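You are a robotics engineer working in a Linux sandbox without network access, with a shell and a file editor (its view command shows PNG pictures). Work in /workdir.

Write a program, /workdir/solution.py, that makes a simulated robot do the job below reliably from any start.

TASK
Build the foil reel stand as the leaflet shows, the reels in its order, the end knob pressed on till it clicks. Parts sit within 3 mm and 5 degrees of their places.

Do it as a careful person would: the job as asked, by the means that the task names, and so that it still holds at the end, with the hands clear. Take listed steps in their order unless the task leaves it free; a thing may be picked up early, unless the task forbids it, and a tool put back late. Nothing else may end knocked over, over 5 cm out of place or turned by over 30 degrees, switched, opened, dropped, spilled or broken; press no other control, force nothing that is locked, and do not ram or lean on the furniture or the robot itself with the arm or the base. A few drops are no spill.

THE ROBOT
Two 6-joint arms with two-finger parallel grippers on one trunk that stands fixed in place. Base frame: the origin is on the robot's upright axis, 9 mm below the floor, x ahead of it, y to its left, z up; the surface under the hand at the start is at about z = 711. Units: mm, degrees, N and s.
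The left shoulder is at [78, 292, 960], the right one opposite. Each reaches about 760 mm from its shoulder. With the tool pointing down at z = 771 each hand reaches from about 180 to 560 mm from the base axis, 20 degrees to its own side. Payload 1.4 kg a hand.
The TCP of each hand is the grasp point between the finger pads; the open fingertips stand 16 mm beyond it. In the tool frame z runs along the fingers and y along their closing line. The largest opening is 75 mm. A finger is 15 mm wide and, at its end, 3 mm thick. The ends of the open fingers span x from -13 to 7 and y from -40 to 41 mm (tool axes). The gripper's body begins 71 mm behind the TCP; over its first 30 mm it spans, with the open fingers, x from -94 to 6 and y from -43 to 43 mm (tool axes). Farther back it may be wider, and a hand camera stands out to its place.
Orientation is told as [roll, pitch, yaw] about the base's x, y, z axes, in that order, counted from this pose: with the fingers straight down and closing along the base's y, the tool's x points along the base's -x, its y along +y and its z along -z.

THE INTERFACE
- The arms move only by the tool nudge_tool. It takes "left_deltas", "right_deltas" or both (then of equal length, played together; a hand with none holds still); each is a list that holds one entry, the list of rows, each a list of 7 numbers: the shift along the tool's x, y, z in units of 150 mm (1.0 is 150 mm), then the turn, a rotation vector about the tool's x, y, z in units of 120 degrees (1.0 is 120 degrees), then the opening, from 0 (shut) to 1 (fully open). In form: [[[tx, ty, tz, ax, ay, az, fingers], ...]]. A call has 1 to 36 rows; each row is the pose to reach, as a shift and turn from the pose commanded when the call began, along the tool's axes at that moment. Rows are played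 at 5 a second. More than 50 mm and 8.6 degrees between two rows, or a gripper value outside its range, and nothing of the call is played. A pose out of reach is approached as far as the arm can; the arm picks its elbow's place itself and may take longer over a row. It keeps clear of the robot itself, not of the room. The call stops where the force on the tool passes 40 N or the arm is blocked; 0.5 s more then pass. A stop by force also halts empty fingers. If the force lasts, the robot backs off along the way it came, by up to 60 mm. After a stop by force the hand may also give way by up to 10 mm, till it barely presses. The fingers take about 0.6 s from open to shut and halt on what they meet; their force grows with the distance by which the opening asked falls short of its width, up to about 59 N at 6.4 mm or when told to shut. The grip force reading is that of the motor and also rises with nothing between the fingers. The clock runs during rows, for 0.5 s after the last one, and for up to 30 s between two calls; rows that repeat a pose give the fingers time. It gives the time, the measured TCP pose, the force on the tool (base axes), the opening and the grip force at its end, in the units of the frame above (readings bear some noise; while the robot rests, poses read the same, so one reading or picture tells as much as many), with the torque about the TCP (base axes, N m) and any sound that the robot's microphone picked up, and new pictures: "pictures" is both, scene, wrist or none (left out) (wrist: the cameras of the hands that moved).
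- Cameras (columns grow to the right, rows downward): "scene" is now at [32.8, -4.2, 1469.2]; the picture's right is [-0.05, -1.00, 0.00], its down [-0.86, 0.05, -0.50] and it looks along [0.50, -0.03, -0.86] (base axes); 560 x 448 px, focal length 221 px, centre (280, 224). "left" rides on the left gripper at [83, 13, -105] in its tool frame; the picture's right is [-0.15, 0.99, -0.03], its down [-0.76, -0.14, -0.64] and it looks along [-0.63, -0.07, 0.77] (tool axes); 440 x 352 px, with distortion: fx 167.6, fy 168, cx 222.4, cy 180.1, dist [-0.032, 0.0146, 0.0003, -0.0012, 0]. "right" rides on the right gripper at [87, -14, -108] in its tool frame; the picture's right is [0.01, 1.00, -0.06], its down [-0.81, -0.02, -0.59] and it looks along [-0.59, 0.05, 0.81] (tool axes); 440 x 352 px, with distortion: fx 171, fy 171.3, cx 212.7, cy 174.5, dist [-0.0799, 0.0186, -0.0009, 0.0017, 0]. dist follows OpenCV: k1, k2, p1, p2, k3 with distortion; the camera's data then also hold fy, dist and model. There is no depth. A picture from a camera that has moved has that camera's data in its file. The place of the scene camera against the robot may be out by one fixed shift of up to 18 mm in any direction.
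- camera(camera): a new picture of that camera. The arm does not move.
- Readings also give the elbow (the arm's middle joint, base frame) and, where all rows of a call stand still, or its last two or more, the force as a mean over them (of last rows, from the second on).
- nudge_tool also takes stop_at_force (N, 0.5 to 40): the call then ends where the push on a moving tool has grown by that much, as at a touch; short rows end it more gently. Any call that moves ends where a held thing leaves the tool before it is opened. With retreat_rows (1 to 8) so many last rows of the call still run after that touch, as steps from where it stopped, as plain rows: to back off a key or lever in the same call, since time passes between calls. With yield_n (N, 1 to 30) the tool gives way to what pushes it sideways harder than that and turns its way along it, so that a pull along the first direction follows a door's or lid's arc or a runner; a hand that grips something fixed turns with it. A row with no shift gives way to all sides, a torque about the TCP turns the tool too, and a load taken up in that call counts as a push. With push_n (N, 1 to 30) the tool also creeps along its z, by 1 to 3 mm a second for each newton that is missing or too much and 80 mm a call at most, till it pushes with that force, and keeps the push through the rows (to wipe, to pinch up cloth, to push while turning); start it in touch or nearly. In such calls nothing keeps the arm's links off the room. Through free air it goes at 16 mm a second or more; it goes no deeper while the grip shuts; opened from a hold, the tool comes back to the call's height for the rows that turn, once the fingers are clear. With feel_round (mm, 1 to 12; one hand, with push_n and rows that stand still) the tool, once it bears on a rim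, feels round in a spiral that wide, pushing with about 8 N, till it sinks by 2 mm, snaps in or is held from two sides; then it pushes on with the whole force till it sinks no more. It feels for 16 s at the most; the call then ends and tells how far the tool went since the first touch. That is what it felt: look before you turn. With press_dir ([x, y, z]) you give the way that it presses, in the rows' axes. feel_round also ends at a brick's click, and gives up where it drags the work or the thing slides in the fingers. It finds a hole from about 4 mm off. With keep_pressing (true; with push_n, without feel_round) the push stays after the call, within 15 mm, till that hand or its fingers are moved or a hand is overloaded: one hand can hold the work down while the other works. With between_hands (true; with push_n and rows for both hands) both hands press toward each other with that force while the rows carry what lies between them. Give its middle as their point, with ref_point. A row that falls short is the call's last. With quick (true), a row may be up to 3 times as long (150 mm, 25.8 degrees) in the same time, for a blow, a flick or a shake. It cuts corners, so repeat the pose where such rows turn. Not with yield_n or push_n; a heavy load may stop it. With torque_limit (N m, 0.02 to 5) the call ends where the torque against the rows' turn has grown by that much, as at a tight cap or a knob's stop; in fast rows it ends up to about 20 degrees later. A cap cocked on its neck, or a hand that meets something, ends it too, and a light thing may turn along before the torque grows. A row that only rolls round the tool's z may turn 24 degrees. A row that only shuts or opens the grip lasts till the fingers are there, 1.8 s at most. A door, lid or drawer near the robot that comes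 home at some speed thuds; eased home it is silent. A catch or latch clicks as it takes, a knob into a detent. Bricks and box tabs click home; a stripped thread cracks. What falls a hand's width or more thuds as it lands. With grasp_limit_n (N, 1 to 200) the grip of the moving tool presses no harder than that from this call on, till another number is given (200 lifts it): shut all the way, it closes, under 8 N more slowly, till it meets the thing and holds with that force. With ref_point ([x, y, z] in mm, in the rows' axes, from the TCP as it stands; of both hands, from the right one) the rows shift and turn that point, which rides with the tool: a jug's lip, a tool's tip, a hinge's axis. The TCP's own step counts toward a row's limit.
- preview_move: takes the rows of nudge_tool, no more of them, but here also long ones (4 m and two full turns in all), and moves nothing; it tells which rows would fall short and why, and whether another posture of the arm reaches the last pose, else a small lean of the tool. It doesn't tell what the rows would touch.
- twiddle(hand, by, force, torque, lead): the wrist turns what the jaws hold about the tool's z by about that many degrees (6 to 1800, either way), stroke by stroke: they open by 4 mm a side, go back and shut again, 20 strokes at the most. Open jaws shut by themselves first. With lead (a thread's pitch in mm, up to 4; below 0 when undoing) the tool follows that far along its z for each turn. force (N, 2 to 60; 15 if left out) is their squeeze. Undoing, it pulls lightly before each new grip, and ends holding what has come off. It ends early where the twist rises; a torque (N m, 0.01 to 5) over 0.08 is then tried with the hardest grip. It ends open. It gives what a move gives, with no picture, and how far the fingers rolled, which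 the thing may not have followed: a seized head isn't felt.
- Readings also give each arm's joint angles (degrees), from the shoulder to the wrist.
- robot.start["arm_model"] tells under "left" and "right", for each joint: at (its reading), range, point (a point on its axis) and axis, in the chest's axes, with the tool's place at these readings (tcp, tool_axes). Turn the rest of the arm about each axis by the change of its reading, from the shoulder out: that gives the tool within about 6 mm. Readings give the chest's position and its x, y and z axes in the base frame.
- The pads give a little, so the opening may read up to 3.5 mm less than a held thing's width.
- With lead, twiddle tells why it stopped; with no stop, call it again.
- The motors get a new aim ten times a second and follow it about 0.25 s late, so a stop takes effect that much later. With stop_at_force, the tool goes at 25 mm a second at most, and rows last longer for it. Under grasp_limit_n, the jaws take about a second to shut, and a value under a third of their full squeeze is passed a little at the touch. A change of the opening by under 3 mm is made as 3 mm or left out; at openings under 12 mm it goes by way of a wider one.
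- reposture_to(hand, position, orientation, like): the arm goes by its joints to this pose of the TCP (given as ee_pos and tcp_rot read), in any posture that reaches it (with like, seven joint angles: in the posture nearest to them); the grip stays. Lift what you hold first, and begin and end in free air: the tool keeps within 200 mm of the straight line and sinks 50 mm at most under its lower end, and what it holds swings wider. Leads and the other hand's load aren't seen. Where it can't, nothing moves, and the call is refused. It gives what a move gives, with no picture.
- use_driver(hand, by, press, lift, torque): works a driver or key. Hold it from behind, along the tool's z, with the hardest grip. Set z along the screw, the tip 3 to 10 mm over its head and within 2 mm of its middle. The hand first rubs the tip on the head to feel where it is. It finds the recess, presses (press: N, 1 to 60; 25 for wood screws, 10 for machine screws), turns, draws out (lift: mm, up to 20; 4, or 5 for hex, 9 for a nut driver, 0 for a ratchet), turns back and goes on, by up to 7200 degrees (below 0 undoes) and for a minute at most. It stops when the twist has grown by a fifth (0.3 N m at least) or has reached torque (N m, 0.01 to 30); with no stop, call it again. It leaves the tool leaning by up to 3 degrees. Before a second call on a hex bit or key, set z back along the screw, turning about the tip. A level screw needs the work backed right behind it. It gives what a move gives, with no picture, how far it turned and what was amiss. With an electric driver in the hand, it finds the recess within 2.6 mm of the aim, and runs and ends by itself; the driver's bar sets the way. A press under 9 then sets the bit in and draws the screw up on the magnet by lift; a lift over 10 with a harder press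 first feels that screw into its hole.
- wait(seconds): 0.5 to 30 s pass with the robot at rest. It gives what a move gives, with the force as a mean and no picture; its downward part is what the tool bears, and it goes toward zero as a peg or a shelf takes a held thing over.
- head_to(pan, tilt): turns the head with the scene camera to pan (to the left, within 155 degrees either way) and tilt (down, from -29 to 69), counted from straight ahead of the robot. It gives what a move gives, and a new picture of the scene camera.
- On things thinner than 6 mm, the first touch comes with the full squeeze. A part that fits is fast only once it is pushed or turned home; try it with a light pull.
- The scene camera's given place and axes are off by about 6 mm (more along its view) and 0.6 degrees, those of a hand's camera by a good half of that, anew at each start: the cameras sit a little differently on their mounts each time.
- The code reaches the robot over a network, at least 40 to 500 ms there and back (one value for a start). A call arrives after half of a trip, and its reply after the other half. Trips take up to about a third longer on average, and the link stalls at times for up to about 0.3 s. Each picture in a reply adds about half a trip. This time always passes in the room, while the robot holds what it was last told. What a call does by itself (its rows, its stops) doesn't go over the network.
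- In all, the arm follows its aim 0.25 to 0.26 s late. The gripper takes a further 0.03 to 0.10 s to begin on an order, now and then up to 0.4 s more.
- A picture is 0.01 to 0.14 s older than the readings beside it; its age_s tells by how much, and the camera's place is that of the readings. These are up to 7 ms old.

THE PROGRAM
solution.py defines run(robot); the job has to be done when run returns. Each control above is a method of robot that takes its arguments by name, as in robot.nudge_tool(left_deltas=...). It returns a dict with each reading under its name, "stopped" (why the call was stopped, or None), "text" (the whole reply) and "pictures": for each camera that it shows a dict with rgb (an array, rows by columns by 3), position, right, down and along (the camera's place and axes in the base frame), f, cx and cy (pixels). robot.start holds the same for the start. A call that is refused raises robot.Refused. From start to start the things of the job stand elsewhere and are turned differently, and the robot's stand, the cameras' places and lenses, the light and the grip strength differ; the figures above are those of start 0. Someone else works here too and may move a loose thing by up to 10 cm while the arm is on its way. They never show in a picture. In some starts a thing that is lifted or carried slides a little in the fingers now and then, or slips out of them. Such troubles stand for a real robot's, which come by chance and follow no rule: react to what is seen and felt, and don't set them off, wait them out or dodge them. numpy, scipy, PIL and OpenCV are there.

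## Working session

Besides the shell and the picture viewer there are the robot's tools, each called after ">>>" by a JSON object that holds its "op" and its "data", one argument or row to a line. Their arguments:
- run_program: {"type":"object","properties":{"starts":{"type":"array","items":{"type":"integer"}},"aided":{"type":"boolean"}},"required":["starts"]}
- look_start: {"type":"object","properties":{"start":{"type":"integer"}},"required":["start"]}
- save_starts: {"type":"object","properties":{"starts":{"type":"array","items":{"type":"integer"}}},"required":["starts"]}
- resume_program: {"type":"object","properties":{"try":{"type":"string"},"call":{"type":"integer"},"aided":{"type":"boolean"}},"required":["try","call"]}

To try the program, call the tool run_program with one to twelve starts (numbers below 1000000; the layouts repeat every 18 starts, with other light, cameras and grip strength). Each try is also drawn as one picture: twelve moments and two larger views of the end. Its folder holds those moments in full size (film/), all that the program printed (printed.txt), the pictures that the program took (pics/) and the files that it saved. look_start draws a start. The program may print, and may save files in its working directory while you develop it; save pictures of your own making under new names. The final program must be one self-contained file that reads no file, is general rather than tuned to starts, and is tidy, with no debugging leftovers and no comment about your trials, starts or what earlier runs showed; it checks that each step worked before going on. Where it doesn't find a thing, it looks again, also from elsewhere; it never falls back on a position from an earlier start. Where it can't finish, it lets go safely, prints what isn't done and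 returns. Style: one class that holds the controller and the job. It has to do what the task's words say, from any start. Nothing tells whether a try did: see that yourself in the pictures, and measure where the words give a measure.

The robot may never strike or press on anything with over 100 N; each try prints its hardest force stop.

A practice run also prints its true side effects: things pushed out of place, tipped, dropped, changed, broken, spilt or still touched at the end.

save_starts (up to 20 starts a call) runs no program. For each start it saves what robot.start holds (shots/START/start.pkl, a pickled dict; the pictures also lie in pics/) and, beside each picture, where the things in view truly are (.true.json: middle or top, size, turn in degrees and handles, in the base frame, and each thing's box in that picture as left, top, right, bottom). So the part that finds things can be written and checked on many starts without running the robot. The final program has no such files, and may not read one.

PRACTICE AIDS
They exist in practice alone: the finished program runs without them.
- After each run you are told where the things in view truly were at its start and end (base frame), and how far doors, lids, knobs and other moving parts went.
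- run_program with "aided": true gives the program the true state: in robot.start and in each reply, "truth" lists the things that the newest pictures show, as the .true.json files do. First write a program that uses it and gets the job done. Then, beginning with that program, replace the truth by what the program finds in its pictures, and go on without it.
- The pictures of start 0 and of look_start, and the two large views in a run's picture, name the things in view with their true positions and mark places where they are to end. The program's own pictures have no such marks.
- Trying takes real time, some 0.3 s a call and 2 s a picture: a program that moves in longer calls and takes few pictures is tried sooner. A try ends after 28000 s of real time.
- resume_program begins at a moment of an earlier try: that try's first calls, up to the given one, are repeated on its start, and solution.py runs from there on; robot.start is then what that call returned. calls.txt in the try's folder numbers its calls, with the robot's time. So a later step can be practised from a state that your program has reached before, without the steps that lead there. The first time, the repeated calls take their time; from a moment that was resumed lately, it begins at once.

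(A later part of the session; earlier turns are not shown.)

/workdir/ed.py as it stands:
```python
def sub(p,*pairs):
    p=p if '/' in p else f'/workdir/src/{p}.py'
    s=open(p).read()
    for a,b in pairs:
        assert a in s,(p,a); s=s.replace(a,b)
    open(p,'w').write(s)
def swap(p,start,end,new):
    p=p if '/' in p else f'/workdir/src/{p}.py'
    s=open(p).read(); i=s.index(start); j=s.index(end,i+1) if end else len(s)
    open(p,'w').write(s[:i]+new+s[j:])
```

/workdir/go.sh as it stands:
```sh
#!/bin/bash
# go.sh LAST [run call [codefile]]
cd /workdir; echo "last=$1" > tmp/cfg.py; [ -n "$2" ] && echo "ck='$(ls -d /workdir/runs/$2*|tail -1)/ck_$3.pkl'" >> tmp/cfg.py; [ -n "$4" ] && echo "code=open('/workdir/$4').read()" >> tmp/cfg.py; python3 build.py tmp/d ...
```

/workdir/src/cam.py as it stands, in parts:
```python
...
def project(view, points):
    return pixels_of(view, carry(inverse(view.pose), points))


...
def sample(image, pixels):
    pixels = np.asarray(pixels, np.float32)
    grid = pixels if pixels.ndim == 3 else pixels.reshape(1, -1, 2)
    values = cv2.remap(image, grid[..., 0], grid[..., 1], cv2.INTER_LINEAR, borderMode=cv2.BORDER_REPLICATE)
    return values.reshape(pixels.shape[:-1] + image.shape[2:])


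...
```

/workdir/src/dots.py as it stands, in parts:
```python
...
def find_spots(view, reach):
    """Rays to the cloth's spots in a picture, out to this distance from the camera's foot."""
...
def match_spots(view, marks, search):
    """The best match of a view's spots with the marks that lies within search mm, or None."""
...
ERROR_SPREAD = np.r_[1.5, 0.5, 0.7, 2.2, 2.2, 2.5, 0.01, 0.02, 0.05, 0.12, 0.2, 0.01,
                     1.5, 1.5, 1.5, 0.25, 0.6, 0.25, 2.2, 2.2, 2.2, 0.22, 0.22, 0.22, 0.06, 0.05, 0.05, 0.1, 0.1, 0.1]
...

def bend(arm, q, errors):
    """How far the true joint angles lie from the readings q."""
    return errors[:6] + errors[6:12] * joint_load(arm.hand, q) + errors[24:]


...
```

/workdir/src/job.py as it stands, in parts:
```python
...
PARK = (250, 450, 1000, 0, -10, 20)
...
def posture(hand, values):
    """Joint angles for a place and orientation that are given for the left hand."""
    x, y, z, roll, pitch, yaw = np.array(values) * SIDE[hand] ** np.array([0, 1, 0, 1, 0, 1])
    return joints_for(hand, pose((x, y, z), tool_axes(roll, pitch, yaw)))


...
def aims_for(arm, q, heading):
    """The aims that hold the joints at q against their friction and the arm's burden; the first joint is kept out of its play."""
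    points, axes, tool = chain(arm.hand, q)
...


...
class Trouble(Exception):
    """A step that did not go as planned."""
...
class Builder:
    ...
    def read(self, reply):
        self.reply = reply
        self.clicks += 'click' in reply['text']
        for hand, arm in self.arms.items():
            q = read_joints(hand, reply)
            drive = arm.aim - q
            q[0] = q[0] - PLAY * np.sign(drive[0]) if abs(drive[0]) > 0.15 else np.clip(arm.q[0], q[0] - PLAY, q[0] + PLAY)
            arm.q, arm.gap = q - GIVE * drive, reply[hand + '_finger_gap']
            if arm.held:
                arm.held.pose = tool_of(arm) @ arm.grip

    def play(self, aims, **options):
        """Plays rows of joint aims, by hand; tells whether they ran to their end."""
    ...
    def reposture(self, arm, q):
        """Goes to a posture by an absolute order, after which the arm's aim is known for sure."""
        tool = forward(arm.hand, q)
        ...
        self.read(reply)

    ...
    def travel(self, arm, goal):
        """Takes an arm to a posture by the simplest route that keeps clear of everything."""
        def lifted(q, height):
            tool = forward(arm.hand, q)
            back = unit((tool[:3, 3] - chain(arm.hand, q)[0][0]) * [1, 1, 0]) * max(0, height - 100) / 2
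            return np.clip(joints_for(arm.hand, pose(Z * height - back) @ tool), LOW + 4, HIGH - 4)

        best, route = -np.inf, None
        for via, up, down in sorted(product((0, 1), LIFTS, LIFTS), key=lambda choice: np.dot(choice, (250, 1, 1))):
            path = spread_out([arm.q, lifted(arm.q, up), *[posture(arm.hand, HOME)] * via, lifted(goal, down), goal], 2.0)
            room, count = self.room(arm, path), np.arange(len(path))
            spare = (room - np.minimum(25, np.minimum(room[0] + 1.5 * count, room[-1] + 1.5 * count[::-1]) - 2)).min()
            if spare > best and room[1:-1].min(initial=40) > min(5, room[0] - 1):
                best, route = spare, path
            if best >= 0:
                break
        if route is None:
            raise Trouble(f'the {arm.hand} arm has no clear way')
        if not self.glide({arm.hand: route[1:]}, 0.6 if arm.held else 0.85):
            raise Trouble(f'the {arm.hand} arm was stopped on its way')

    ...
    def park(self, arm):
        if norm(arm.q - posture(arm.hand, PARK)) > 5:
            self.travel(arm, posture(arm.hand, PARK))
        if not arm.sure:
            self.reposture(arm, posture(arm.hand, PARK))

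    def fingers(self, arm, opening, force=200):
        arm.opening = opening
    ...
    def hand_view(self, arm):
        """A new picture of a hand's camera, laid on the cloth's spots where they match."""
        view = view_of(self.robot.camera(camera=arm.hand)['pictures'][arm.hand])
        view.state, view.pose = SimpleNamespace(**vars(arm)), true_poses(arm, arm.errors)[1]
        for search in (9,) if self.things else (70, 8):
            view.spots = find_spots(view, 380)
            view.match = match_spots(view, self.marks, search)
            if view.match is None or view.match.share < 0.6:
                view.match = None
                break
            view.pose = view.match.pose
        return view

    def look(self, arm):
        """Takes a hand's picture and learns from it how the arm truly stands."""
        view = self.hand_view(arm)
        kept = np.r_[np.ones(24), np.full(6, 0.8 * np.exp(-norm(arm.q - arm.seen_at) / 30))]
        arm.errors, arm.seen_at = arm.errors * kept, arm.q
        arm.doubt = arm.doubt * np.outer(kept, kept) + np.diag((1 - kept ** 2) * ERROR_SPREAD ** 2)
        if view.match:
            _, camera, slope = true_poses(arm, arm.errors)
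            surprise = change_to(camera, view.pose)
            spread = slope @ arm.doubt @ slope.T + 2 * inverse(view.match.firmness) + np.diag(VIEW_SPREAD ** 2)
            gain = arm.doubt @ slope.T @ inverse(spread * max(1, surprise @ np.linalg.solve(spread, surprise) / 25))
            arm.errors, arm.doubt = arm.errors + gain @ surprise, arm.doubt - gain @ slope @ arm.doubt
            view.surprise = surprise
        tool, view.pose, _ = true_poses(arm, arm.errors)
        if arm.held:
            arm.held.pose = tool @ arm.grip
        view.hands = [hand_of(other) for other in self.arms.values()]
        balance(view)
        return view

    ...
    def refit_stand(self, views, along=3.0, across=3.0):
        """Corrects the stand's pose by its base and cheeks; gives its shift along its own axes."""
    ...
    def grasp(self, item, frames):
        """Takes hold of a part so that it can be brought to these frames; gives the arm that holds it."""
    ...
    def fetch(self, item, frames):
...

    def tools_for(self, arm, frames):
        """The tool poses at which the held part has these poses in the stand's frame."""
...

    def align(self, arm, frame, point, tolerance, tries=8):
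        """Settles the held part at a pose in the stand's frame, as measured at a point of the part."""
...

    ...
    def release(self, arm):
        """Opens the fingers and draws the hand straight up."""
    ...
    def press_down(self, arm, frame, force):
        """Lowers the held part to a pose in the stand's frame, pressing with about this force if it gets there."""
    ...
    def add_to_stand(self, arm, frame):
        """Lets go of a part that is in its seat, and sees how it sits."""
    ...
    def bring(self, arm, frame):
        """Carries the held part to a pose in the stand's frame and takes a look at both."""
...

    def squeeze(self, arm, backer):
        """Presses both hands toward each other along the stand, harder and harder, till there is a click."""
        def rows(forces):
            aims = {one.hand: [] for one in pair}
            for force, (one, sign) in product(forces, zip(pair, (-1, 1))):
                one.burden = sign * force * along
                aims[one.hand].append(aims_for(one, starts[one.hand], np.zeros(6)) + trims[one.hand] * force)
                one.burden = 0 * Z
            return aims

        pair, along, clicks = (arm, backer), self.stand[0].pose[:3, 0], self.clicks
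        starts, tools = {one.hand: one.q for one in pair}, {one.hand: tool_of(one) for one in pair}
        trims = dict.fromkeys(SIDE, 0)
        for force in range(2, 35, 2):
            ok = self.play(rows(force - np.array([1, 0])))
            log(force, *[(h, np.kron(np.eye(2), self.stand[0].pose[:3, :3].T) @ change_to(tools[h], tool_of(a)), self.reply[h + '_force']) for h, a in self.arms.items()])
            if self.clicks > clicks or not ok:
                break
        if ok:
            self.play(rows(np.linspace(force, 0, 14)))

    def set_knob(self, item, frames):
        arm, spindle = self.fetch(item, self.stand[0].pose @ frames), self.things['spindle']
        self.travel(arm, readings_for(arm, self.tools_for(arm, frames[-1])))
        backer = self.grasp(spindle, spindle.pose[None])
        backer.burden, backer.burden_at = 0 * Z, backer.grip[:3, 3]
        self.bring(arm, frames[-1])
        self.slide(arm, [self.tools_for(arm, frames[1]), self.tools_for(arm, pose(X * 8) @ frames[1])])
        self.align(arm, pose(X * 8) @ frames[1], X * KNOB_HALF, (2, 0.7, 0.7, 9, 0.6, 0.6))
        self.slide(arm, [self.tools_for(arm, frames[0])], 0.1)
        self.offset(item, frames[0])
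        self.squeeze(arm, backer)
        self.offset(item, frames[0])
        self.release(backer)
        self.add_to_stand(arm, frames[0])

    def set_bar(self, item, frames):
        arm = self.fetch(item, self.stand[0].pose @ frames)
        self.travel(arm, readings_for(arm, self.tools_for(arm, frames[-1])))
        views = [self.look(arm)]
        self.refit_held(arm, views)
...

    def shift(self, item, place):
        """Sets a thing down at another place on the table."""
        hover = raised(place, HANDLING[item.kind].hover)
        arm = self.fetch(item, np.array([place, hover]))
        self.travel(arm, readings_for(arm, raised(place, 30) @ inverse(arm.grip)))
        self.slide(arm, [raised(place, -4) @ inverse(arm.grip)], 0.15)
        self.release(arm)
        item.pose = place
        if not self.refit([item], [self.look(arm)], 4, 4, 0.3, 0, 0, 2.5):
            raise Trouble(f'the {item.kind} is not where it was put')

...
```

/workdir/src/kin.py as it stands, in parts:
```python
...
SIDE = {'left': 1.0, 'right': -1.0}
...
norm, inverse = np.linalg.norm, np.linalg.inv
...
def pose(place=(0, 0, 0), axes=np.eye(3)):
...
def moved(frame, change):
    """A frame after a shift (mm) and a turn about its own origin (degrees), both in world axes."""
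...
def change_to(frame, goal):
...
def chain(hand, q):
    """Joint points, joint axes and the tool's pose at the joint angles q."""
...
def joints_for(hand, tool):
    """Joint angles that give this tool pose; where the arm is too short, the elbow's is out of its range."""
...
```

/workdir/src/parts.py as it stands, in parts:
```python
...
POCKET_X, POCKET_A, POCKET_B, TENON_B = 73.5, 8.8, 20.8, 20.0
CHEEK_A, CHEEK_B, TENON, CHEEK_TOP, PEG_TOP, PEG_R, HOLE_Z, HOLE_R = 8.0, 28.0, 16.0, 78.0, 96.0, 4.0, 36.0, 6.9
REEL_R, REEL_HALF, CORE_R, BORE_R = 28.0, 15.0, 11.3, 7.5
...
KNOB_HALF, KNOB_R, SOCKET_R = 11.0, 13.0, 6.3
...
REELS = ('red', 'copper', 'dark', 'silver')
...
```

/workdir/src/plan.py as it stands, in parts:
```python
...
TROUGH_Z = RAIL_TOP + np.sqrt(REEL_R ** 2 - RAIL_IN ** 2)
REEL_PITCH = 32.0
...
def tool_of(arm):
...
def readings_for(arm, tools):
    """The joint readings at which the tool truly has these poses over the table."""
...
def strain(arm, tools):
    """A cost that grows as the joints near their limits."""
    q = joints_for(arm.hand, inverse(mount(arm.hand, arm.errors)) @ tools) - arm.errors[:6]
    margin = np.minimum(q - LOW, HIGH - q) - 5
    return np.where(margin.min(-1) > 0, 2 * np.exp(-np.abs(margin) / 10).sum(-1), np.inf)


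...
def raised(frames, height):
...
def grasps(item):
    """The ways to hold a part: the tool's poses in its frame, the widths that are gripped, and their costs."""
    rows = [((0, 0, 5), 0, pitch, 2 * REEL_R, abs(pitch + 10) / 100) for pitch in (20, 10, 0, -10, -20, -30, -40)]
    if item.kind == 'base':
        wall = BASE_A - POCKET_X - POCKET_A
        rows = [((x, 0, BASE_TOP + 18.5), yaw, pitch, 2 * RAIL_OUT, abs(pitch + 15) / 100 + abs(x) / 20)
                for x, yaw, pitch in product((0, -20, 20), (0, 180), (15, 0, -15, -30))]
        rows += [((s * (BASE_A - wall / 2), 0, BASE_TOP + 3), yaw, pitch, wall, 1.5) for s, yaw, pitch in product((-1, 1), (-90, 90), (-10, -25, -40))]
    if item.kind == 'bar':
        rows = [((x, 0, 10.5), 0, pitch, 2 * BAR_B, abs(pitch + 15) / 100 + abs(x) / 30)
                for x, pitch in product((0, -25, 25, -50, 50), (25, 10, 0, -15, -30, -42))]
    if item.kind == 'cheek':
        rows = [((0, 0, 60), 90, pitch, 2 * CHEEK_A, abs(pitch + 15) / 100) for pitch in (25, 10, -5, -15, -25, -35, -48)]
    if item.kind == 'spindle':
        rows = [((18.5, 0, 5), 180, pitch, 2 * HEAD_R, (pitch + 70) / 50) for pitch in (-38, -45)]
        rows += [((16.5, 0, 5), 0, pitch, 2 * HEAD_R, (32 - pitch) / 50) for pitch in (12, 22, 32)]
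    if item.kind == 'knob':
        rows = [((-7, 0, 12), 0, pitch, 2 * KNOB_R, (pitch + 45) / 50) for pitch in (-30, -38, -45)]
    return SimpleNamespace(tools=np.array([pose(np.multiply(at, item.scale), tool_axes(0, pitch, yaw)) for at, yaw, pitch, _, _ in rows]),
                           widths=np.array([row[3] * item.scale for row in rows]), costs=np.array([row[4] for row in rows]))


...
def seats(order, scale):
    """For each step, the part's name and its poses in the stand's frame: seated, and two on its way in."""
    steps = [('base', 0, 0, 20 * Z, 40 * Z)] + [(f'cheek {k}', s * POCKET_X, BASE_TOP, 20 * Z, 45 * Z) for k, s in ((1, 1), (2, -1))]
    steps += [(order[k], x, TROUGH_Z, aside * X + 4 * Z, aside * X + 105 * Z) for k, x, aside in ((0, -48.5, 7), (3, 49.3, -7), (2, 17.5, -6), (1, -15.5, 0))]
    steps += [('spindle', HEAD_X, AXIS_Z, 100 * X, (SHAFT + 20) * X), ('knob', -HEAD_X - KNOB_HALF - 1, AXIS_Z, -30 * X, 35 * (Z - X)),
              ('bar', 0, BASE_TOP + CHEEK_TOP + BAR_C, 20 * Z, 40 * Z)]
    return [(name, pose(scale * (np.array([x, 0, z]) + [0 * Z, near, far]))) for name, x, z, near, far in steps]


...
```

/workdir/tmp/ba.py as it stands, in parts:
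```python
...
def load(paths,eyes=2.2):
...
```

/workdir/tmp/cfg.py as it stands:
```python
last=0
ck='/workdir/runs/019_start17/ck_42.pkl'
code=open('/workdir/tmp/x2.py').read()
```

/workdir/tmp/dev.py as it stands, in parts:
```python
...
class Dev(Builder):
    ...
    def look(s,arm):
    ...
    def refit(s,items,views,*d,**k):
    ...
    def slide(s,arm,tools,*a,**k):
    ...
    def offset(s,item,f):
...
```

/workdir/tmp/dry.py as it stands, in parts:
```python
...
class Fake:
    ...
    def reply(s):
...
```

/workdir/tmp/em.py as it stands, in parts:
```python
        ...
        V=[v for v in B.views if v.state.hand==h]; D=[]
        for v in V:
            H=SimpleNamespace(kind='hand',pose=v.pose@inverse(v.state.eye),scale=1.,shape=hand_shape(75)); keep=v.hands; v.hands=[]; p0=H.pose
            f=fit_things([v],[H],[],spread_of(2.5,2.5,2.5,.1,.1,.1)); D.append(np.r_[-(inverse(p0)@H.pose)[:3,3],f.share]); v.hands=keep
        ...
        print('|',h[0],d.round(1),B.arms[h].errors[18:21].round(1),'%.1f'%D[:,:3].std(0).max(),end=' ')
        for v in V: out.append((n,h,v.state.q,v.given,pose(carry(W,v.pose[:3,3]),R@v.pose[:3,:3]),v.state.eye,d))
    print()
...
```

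View /workdir/tmp/a.png

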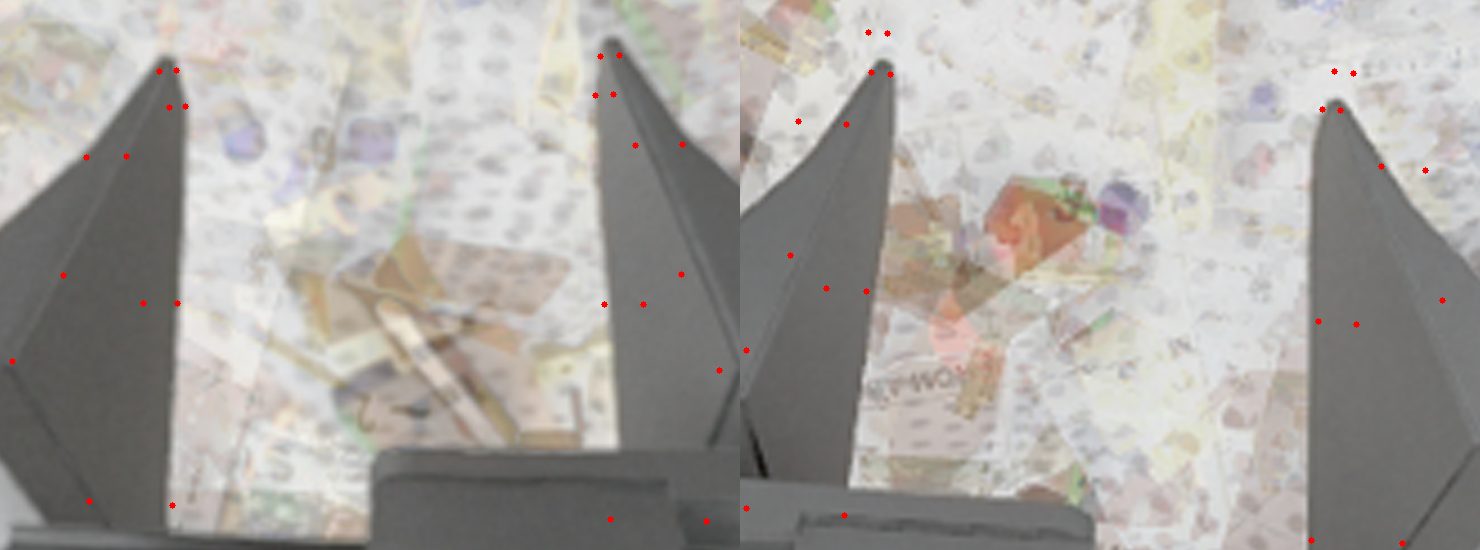

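```bash
cd /workdir && cat > tmp/q.py <<'E'
from lib import *
M=pickle.load(open('tmp/med.pkl','rb')); D=[]
for k,v in M.items():
    v.pose=moved(v.eye,v.err[18:24]); P=[]
    for s in (-1,1):
        y,z=np.meshgrid(s*39+np.arange(-8,8,.1),np.arange(28,0,-.1)); p=np.dstack([0*y+7,y,z]); g=sample(v.rgb.astype(np.float32),project(v,p)).mean(2)
        lo=np.percentile(g,5); dark=g<(lo+170)/2; n,lab=cv2.connectedComponents(dark.astype(np.uint8)); dark=lab==np.bincount(lab[-1][dark[-1]]).argmax()
        i=np.nonzero(dark.sum(1)>20)[0][0]; P.append(p[i][dark[i]].mean(0))
    P=np.array(P); D.append([P[:,1].mean(),P[:,2].mean(),(P[1,1]-P[0,1])/78*146])
D=np.array(D); print(np.median(D,0)); print((D-np.median(D,0)).T.round(1))
E
./py tmp/q.py | sed 's/  */ /g'
python3 - <<'E'
from ed import *
swap('/workdir/tmp/em.py',"        for v in V:\n            H=","        for v in V: out","        d=B.arms[h].errors[18:24]\n")
E
cat >> tmp/em.py <<'E'
for n in range(18):
  for h in SIDE:
    E=[];J=[]
    for _,_,q,g,t,e,d in [o for o in out if o[:2]==(n,h)]:
        tool=t@inverse(moved(e,d)); E.append(change_to(g@inverse(e),tool)); J.append(joints_for(h,tool)-joints_for(h,g@inverse(e)))
    E=np.array(E); print(n,h[0],'%.1f'%norm(E[:,3:],axis=1).mean(),norm(E[:,:3],axis=1).round(0),np.std(J,0).round(1),end=' | ')
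  print()
E
./py tmp/em.py $(seq 0 17) | sed 's/  */ /g; s/\. / /g'
```

```text
[ -0.13 13.02 144.46]
[[-0.2 -1.9 2.4 0.3 -0. -0.2 -0. 0.2 0.1 3.7 -0. -2. -1.4 -0.3 0.2 0.1 0.3 -0.2 0.4 0. -4.1 1.4 0.3 -0.1 0.1 2.8 -0.6 -0.3 -0.4 0.1 0.2 -0. -0.
 1.3 0.2 -0. ]
 [ 1. 0.1 7.1 -0.6 -1. -0.5 0.3 -1.4 0.3 4.1 0. 0.4 0.8 0.9 0. -2.4 -0.1 0. -0.1 -0.5 13.7 6.9 -0.2 -1.7 -0.6 7.3 0.8 -0.2 -0.6 -0.8 0.5 -0.7 -0.
 1.8 -0.1 -0.5]
 [ 0.9 7.5 -8.1 -0.2 0.2 0. 0.7 -1.1 0.5 11.5 1. 6.1 -4.3 0.5 -0.1 -1.3 -0.3 -0.5 0.5 -0.6 7. 3.4 2.1 -0. -1. 10.2 -0.7 -1.3 -0.1 -1. 0. -0.9 1.
 4.5 -0.1 -0.8]]
0 rot -0.2 scale 1.000 res 0.2 
1 rot -1.4 scale 1.000 res 0.3 
2 rot -0.1 scale 1.000 res 0.2 
3 rot 0.2 scale 1.001 res 0.2 
4 rot -0.0 scale 1.000 res 0.3 
5 rot 0.9 scale 1.000 res 0.2 
6 rot 0.3 scale 1.000 res 0.2 
7 rot -1.6 scale 1.001 res 0.2 
8 rot -0.4 scale 1.001 res 0.2 
9 rot -0.8 scale 1.000 res 0.2 
10 rot -1.2 scale 1.001 res 0.3 
11 rot -0.3 scale 1.000 res 0.3 
12 rot 0.1 scale 1.001 res 0.4 
13 rot 0.7 scale 1.001 res 0.2 
14 rot 1.2 scale 1.002 res 0.1 
15 rot 0.3 scale 1.000 res 0.2 
16 rot 0.1 scale 0.999 res 0.3 
17 rot 1.7 scale 1.003 res 0.2 
0 l 3.6 [ 1 3 2 7 7 10.] [0.4 0.1 0.4 0.3 0.2 0.4] | 0 r 2.9 [7 5 4 3 3 2.] [0.4 0.1 0.3 0.3 0.2 0.4] | 
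1 l 2.9 [3 5 2 2 4 7.] [0.1 0 0.3 0.1 0.3 0.1] | 1 r 3.6 [10 10 8 3 7 3.] [0.7 0.6 0.9 0.8 0.3 0.7] | 
2 l 2.3 [2 3 3 2 2 3.] [0.3 0.4 0.3 0.4 0.4 0.3] | 2 r 1.4 [4 4 4 2 2 1.] [0.3 0.1 0.2 0.3 0.2 0.3] | 
3 l 4.9 [2 7 6 3 3 8.] [0.3 0.5 0.5 0.5 0.4 0.3] | 3 r 2.4 [4 4 5 2 3 2.] [0.3 0.1 0.2 0.3 0.3 0.3] | 
4 l 3.6 [ 4 8 3 3 6 10.] [0.5 0.5 0.7 0.6 0.4 0.5] | 4 r 5.3 [8 5 6 5 5 2.] [0.5 0.6 0.5 0.6 0.4 0.5] | 
5 l 2.8 [2 5 5 1 2 5.] [0.3 0.5 0.4 0.5 0.5 0.3] | 5 r 2.5 [10 5 3 2 6 3.] [0.3 0.2 0.4 0.2 0.3 0.3] | 
6 l 2.9 [2 4 4 2 2 4.] [0.2 0.3 0.2 0.4 0.3 0.2] | 6 r 2.8 [2 4 3 2 1 2.] [0.2 0.2 0.1 0.3 0.2 0.2] | 
7 l 3.9 [ 5 9 4 10 14 17.] [0.6 0.4 1 0.6 0.4 0.6] | 7 r 3.4 [4 2 2 4 3 2.] [0.2 0.5 0.5 0.5 0.3 0.2] | 
8 l 2.4 [ 3 4 3 5 8 10.] [0.5 0.2 0.5 0.3 0.2 0.4] | 8 r 5.5 [4 5 5 4 3 2.] [0.3 0.1 0.3 0.3 0.3 0.3] | 
9 l 1.5 [1 3 3 3 2 3.] [0.4 0.4 0.3 0.4 0.5 0.4] | 9 r 6.1 [11 13 11 2 9 4.] [0.8 0.4 0.6 0.7 0.3 0.9] | 
10 l 4.9 [ 4 9 6 8 11 17.] [0.7 0.4 0.8 0.4 0.3 0.6] | 10 r 2.0 [3 3 3 2 1 1.] [0.2 0.3 0.2 0.3 0.3 0.2] | 
11 l 1.5 [0 3 1 3 4 6.] [0.2 0.1 0.2 0.2 0.3 0.1] | 11 r 1.2 [5 3 2 1 4 2.] [0.2 0.1 0.2 0.2 0.2 0.1] | 
12 l 2.4 [2 3 3 3 2 3.] [0.1 0.2 0.2 0.3 0.3 0.1] | 12 r 2.9 [8 4 1 2 6 3.] [0.2 0.2 0.4 0.2 0.3 0.1] | 
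13 l 2.0 [1 1 3 3 4 4.] [0.1 0.3 0.1 0.2 0.4 0.1] | 13 r 3.2 [13 9 7 3 8 3.] [0.6 0.3 0.6 0.4 0.2 0.6] | 
14 l 2.4 [3 4 3 3 4 5.] [0.5 0.3 0.4 0.5 0.3 0.5] | 14 r 1.9 [11 6 5 3 6 2.] [0.3 0.2 0.6 0.3 0.3 0.3] | 
15 l 3.0 [1 4 1 2 3 3.] [0.3 0.1 0.2 0.3 0.3 0.3] | 15 r 1.7 [2 2 2 1 2 1.] [0.2 0.2 0.1 0.3 0.4 0.2] | 
16 l 2.3 [1 4 1 2 3 2.] [0.3 0.2 0.2 0.3 0.2 0.3] | 16 r 2.3 [4 4 2 3 3 1.] [0.2 0.2 0.3 0.4 0.2 0.2] | 
17 l 2.2 [4 6 2 2 4 6.] [0.2 0.3 0.4 0.4 0.2 0.2] | 17 r 4.3 [19 12 11 6 9 3.] [0.8 0.5 1 0.5 0.3 0.7] | 
```

```bash
cd /workdir && python3 - <<'E'
from ed import *
sub('plan',("    rows = [((0, 0, 5), 0, pitch, 2 * REEL_R, abs(pitch + 10) / 100) for pitch in (20, 10, 0, -10, -20, -30, -40)]",
"    rows = [((x, 0, 10), 0, pitch, 2 * REEL_R, (pitch / 40 + 0.2) ** 2) for x, pitch in zip((5, 3.5, 2.5, 1.5, 0.5, 0.5, 3), range(20, -41, -10))]"),
("    return np.where(margin.min(-1) > 0, 2 * np.exp(-np.abs(margin) / 10).sum(-1), np.inf)","    return np.where(margin.min(-1) > 0, 2 * np.exp(-np.abs(margin) / 10).sum(-1) + stretch(q) / 25, np.inf)"))
sub('dots',("def bend(","""def stretch(q):
    \"\"\"How far the elbow is into the nearly straight range, in which the readings tell the reach poorly.\"\"\"
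    return np.maximum(0, 65 - q[..., 2])


def bend("""))
sub('job',("self.clicks += 'click' in reply['text']","self.clicks += any(sound in reply['text'] for sound in ('click', 'snap'))"),
("""        best, route = -np.inf, None
""","""        if not arm.sure:
            self.reposture(arm, arm.q)
        best, route = -np.inf, None
"""),("""        if not arm.sure:
            self.reposture(arm, posture(arm.hand, PARK))
""",""),
("""        for search in (9,) if self.things else (70, 8):
            view.spots = find_spots(view, 380)
            view.match = match_spots(view, self.marks, search)
            if view.match is None or view.match.share < 0.6:
                view.match = None
                break
            view.pose = view.match.pose
""","""        for searches in [(9, 30)] if self.things else [(70,), (8,)]:
            view.spots = find_spots(view, 380)
            matches = (match_spots(view, self.marks, search) for search in searches)
            view.match = next((match for match in matches if match and match.share > 0.6), None)
            if view.match is None:
                break
            view.pose = view.match.pose
"""),
("""        arm.errors, arm.seen_at = arm.errors * kept, arm.q
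        arm.doubt = arm.doubt * np.outer(kept, kept) + np.diag((1 - kept ** 2) * ERROR_SPREAD ** 2)
""","""        outward = 0.3 * (stretch(arm.q) - stretch(arm.seen_at)) * np.cross(chain(arm.hand, arm.q)[1][1], Z)
        arm.errors, arm.seen_at = arm.errors * kept, arm.q
        arm.doubt = arm.doubt * np.outer(kept, kept) + np.diag((1 - kept ** 2) * ERROR_SPREAD ** 2)
        arm.doubt[12:15, 12:15] += np.outer(outward, outward)
"""))
swap('job',"    def squeeze(","    def shift(",'''    def squeeze(self, arm, backer):
        """Presses both hands toward each other along the stand, harder and harder; tells whether there was a click."""
        def press(forces):
            aims = {hand: [] for hand in SIDE}
            for force, (one, sign) in product(forces, ((arm, -1), (backer, 1))):
                one.burden = sign * force * self.stand[0].pose[:3, 0]
                aims[one.hand].append(aims_for(one, starts[one.hand], np.zeros(6)))
                one.burden = 0 * Z
            return self.play(aims)

        clicks, starts = self.clicks, {one.hand: one.q for one in (arm, backer)}
        for hardest in range(2, 35, 2):
            if not press([hardest - 1, hardest]):
                return self.clicks > clicks
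            if self.clicks > clicks:
                break
        press(np.linspace(hardest, 0, 10))
        return self.clicks > clicks

    def set_knob(self, item, frames):
        """One hand holds the spindle by its head while the other presses the knob on."""
        arm, spindle = self.fetch(item, self.stand[0].pose @ frames), self.things['spindle']
        self.travel(arm, readings_for(arm, self.tools_for(arm, frames[-1])))
        backer = self.grasp(spindle, spindle.pose[None])
        backer.burden, backer.burden_at = 0 * Z, backer.grip[:3, 3]
        self.bring(arm, frames[-1])
        self.slide(arm, [self.tools_for(arm, frames[1]), self.tools_for(arm, pose(X * 8) @ frames[1])])
        self.align(arm, pose(X * 8) @ frames[1], X * KNOB_HALF, (2, 0.7, 0.7, 9, 0.6, 0.6))
        self.slide(arm, [self.tools_for(arm, frames[0])], 0.1)
        clicked = self.squeeze(arm, backer)
        self.release(backer)
        if not clicked:
            self.slide(arm, [self.tools_for(arm, frames[1])])
            raise Trouble('the knob did not click')
        self.add_to_stand(arm, frames[0])

    def space_reels(self):
        """Slides each reel that the spindle has dragged along back to its place."""
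        reels = sorted(((self.things[name], frames[0]) for name, frames in self.steps if name in REELS), key=lambda reel: -reel[1][0, 3])
        for k, (item, frame) in enumerate(reels):
            item.pose = self.stand[0].pose @ pose(self.scale * np.array([CHEEK_A - POCKET_X + REEL_HALF * (7 - 2 * k), 0, TROUGH_Z]))
        for k, (item, frame) in enumerate(reels):
            frame = pose(self.scale * np.array([REEL_PITCH * (1.5 - k), 0, TROUGH_Z]))
            for _ in range(3):
                arm = self.grasp(item, self.stand[0].pose @ frame[None])
                arm.burden, start, bias = 0 * Z, tool_of(arm), 0
                self.refit_stand([self.look(arm)])
                way = -self.offset(item, frame)[0]
                for _ in range(6):
                    self.slide(arm, [pose(self.stand[0].pose[:3, 0] * (way + bias)) @ start], 0.06)
                    left = -self.offset(item, frame)[0]
                    if abs(left) < 0.6:
                        break
                    bias += left
                self.release(arm)
                views = [self.look(arm)]
                self.refit_stand(views)
                for other, _ in reels:
                    self.refit([other], views, 2, 0.3, 0.3, 0, 0.3, 0.3, axes=other.pose)
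                if abs(self.offset(item, frame)[0]) < 1.5:
                    break

    def set_bar(self, item, frames):
        arm = self.fetch(item, self.stand[0].pose @ frames)
        for _ in range(3):
            self.bring(arm, frames[-1])
            self.slide(arm, [self.tools_for(arm, frames[1])])
            self.align(arm, frames[1], 0 * Z, (0.5, 0.5, 1, 1, 0.5, 0.3))
            self.press_down(arm, frames[0], 3)
            if self.offset(item, frames[0])[2] < 2:
                return self.add_to_stand(arm, frames[0])
            self.slide(arm, [raised(tool_of(arm), 25)])
        raise Trouble('the top bar does not go onto the pegs')

''')
sub('plan',("BAR_C, 20 * Z, 40 * Z)]","BAR_C, 22 * Z, 40 * Z)]"))
E
echo "b.do_step(8); b.checkpoint('space',k=9); b.space_reels(); b.do_step(9)" > tmp/x2.py; ./go.sh 0 025 317 tmp/x2.py
```

```text
1729 lines
```

>>> {"op": "resume_program", "data": {
  "try": "025_start17",
  "call": 317
}}

```text
start 17: the program ran to its end; ended at 688 s after 131 calls; force stops 0; side effects: none; picture: runs/031_start17/film.png
truly, at the start (base frame, mm): reel stand base middle [499.0, -58.0, 707.0], turned -80.0 degrees; stand cheek middle [466.0, 203.0, 750.0], turned -90.0 degrees; stand cheek middle [468.0, 136.0, 750.0], turned -92.0 degrees; copper foil reel middle [312.0, 118.0, 726.0], turned -114.0 degrees; silver foil reel middle [311.0, 242.0, 726.0], turned 85.0 degrees; red foil reel middle [312.0, 56.0, 726.0], turned -114.0 degrees; dark foil reel middle [311.0, 180.0, 726.0], turned -118.0 degrees; steel spindle middle [285.0, -280.0, 713.0], turned -1.0 degrees; top bar middle [417.0, -330.0, 701.0], turned -16.0 degrees; blue end knob middle [283.0, -77.0, 709.0], turned -90.0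 degrees; leaflet middle [692.0, -127.0, 834.0], turned -92.0 degrees
truly, at the end (base frame, mm): reel stand base middle [427.0, -31.0, 707.0], turned -89.0 degrees; stand cheek middle [425.0, 39.0, 750.0], turned -89.0 degrees; stand cheek middle [428.0, -101.0, 750.0], turned -89.0 degrees; copper foil reel middle [426.0, 15.0, 744.0], turned 1.0 degrees; silver foil reel middle [427.0, -16.0, 744.0], turned 1.0 degrees; red foil reel middle [427.0, -47.0, 744.0], turned -179.0 degrees; dark foil reel middle [428.0, -78.0, 744.0], turned -179.0 degrees; steel spindle middle [427.0, -37.0, 745.0], turned 0.0 degrees; top bar middle [426.0, -30.0, 795.0], turned 92.0 degrees; blue end knob middle [425.0, 59.0, 745.0], turned -179.0 degrees; leaflet middle [692.0, -127.0, 834.0], turned -92.0 degrees
```

```bash
cd /workdir && ./lg "" 270 | grep -v 'settle\|fit base\|slide' | tail -n +8 | cut -c1-60
```

```text
 !! 347 nudge_tool None ['heard: snap']
 349 fingers right 39.0 39.0 0.0 [0 0 0.]
 351 fingers left 38.9 38.9 0.1 [0.7 1.1 0 ]
 353 fit knob 1.00/67 [0.2 -0.2 -0.4 0 0.8 0 ]
 == CK 353 space t 542.4
 356 fit dark 0.99/20 [-0.6 1.6 0 0 0 -0.4]
 361 fingers right 0 52.6 13.4 [0.2 0.2 0.1]
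 362 offset dark [-7.5 0.8 -0.4 -0.3 -0.2 -0.4]
 363 offset dark [-2.2 1.3 -0.2 0 -0.1 0.1]
 364 offset dark [-0.5 1.2 -0.2 0.3 0 -0.1]
 365 fingers right 67.6 67.7 0.0 [0 -0.5 -0.1]
 367 fit dark 0.99/32 [-2.3 0 0 0 0 -0.1]
 367 fit red 0.80/54 [5.6 0.1 -0.2 0 -0.1 0.1]
 367 fit silver 0.92/37 [-0.8 0.3 0.1 0 0 0 ]
 367 fit copper 0.90/61 [-0.6 0.3 -0.1 0 -0.2 0.2]
 367 offset dark [-2.7 1.2 -0.2 0.3 0 -0.1]
 369 fit dark 0.98/31 [0.3 -0.6 0 0 0 0.3]
 373 fingers right 0 52.5 14.7 [0.4 0.3 0.1]
 374 offset dark [-2 0 -0.6 -11.8 -0.1 0.3]
 375 offset dark [-1.8 0.4 -0.1 -11.6 -0.2 0.8]
 376 offset dark [1.7 0.9 0.1 -11.4 -0.1 0.5]
 377 offset dark [1.6 0 0.2 -11.5 -0.1 -0.1]
 378 offset dark [0 -0.1 -0.1 -11.6 -0.2 0.1]
 379 fingers right 67.5 67.5 0.0 [0.2 -0.2 0.5]
 381 fit dark 0.97/32 [-1.7 0 0 0 0 0 ]
 381 fit red 0.86/73 [0.8 -0.2 -0.2 0 -0.2 0 ]
 381 fit silver 0.94/44 [0 0.1 0.1 0 0 0 ]
 381 fit copper 0.96/49 [-0.3 0 0 0 -0.1 0.1]
 381 offset dark [-1.7 -0.2 0 -11.6 -0.2 0 ]
 383 fit dark 1.00/31 [0.2 -0.2 0 0 0 0 ]
 387 fingers right 0 52.5 15.3 [0.2 0.1 0.1]
 388 offset dark [-1.4 0 0.2 0.3 -0.2 0.4]
 389 offset dark [-1.3 0.1 0.7 0.3 -0.2 0.5]
 390 offset dark [-0.4 0.6 0.6 0.4 -0.2 1 ]
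 391 fingers right 67.5 67.5 0.1 [-0.8 -0.7 -0.4]
 393 fit dark 0.99/31 [-0.9 -0.5 0.1 0 0 -0.1]
 393 fit red 0.87/73 [-0.3 -0.2 -0.1 0 -0.1 -0.1]
 393 fit silver 0.93/43 [0 -0.1 0.1 0 0 0 ]
 393 fit copper 0.97/44 [-0.1 0 0 0 0 0 ]
 393 offset dark [-1.2 0 0.6 0.4 -0.2 1 ]
 395 fit red 0.86/76 [-0.3 0 -0.3 0 0 -0.1]
 398 fingers right 0 52.8 14.7 [0 0.1 -0.1]
 399 offset red [0.3 0.3 -0.5 0.2 -0.6 -0.1]
 400 offset red [0.8 0.5 0.1 0.3 -0.7 -0.2]
 401 offset red [0.8 0.4 0 0.3 -0.7 -0.2]
 402 offset red [-0.2 1.9 1.3 0.4 -0.6 -0.2]
 403 fingers right 67.8 67.8 0.0 [0.6 0.4 0.3]
 405 fit dark 0.91/41 [-0.8 0.4 0 0 0 0 ]
 405 fit red 0.66/58 [1.3 -0.6 -0.1 0 -0.1 -0.1]
 405 fit silver 0.94/51 [0.4 0.1 0.1 0 0 0 ]
 405 fit copper 0.99/46 [0.2 0 -0.1 0 -0.1 0.1]
 405 offset red [1.2 1.3 1.2 0.4 -0.8 -0.3]
 408 fit silver 0.76/61 [5.9 -0.3 0.3 0 0 1.8]
 411 fingers left 0 53.0 13.8 [2.2 -0.2 0 ]
 412 offset silver [0.3 -2 0.4 -0.4 0.2 2.1]
 413 offset silver [1.5 -0.7 0.7 -0.7 -0.1 2.2]
 414 offset silver [0.7 -1.7 -0.3 -0.7 0 2.1]
 415 offset silver [0.3 -1.8 -0.2 -0.6 0 1.7]
 416 fingers left 67.9 67.9 0.0 [0.1 -0.2 0 ]
 418 fit dark None
 418 fit red 0.64/51 [-1.7 -0.6 -0.1 0 0 0 ]
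 418 fit silver 0.75/34 [-1 0.9 -0.1 0 0 0 ]
 418 fit copper 0.93/43 [1.7 -0.6 -0.1 0 0.1 0 ]
 418 offset silver [-0.8 -1 -0.3 -0.6 0 1.7]
 420 fit copper 0.90/36 [0 -0.6 -0.1 0 0 -1.6]
 422 fingers left 0 53.2 13.4 [0.5 -0.4 0 ]
 423 offset copper [-1.3 -0.2 -0.1 12.5 -0.5 -1.1]
 424 offset copper [0.8 2.2 2.3 12.7 -0.7 -1 ]
 425 offset copper [-1.4 -0.3 0.4 12.4 -0.4 -1.1]
 426 offset copper [0.8 1.5 0 12.5 -0.6 -1.1]
 427 offset copper [0.8 1.5 0 12.5 -0.5 -1.1]
 428 offset copper [-1 -0.4 0.3 12.4 -0.4 -1.1]
 429 offset copper [1.4 2 2.2 12.7 -0.8 -1 ]
 430 fingers left 68.2 68.2 0.0 [0.2 -0.1 0.2]
 432 fit dark None
 432 fit red 0.66/43 [0.2 -0.1 0 0 0 0 ]
 432 fit silver 0.72/28 [1.6 0.6 0.1 0 0 0 ]
 432 fit copper 0.76/39 [-1.6 -0.4 0 0 0 0.1]
 432 offset copper [-0.2 1.6 2.1 12.7 -0.8 -1 ]
 == CK 432 bar t 658.4
 435 fit bar 1.00/190 [0.5 0.1 0.3 0 0 -0.1]
 438 fingers right 0 24.0 53.2 [0.1 0 0.1]
 441 fit bar 0.97/137 [-1.7 0.5 -0.2 0.1 -0.5 0 ]
 445 offset bar [-2.6 0.2 -0.2 0.6 0.4 0.4]
 446 fingers right 39.0 39.0 0.1 [-0.3 -0.9 -1 ]
 448 fit bar 1.00/155 [-1.3 -0.9 0.3 0.1 -0.1 0.4]
 == CK 448 end t 688.0
```

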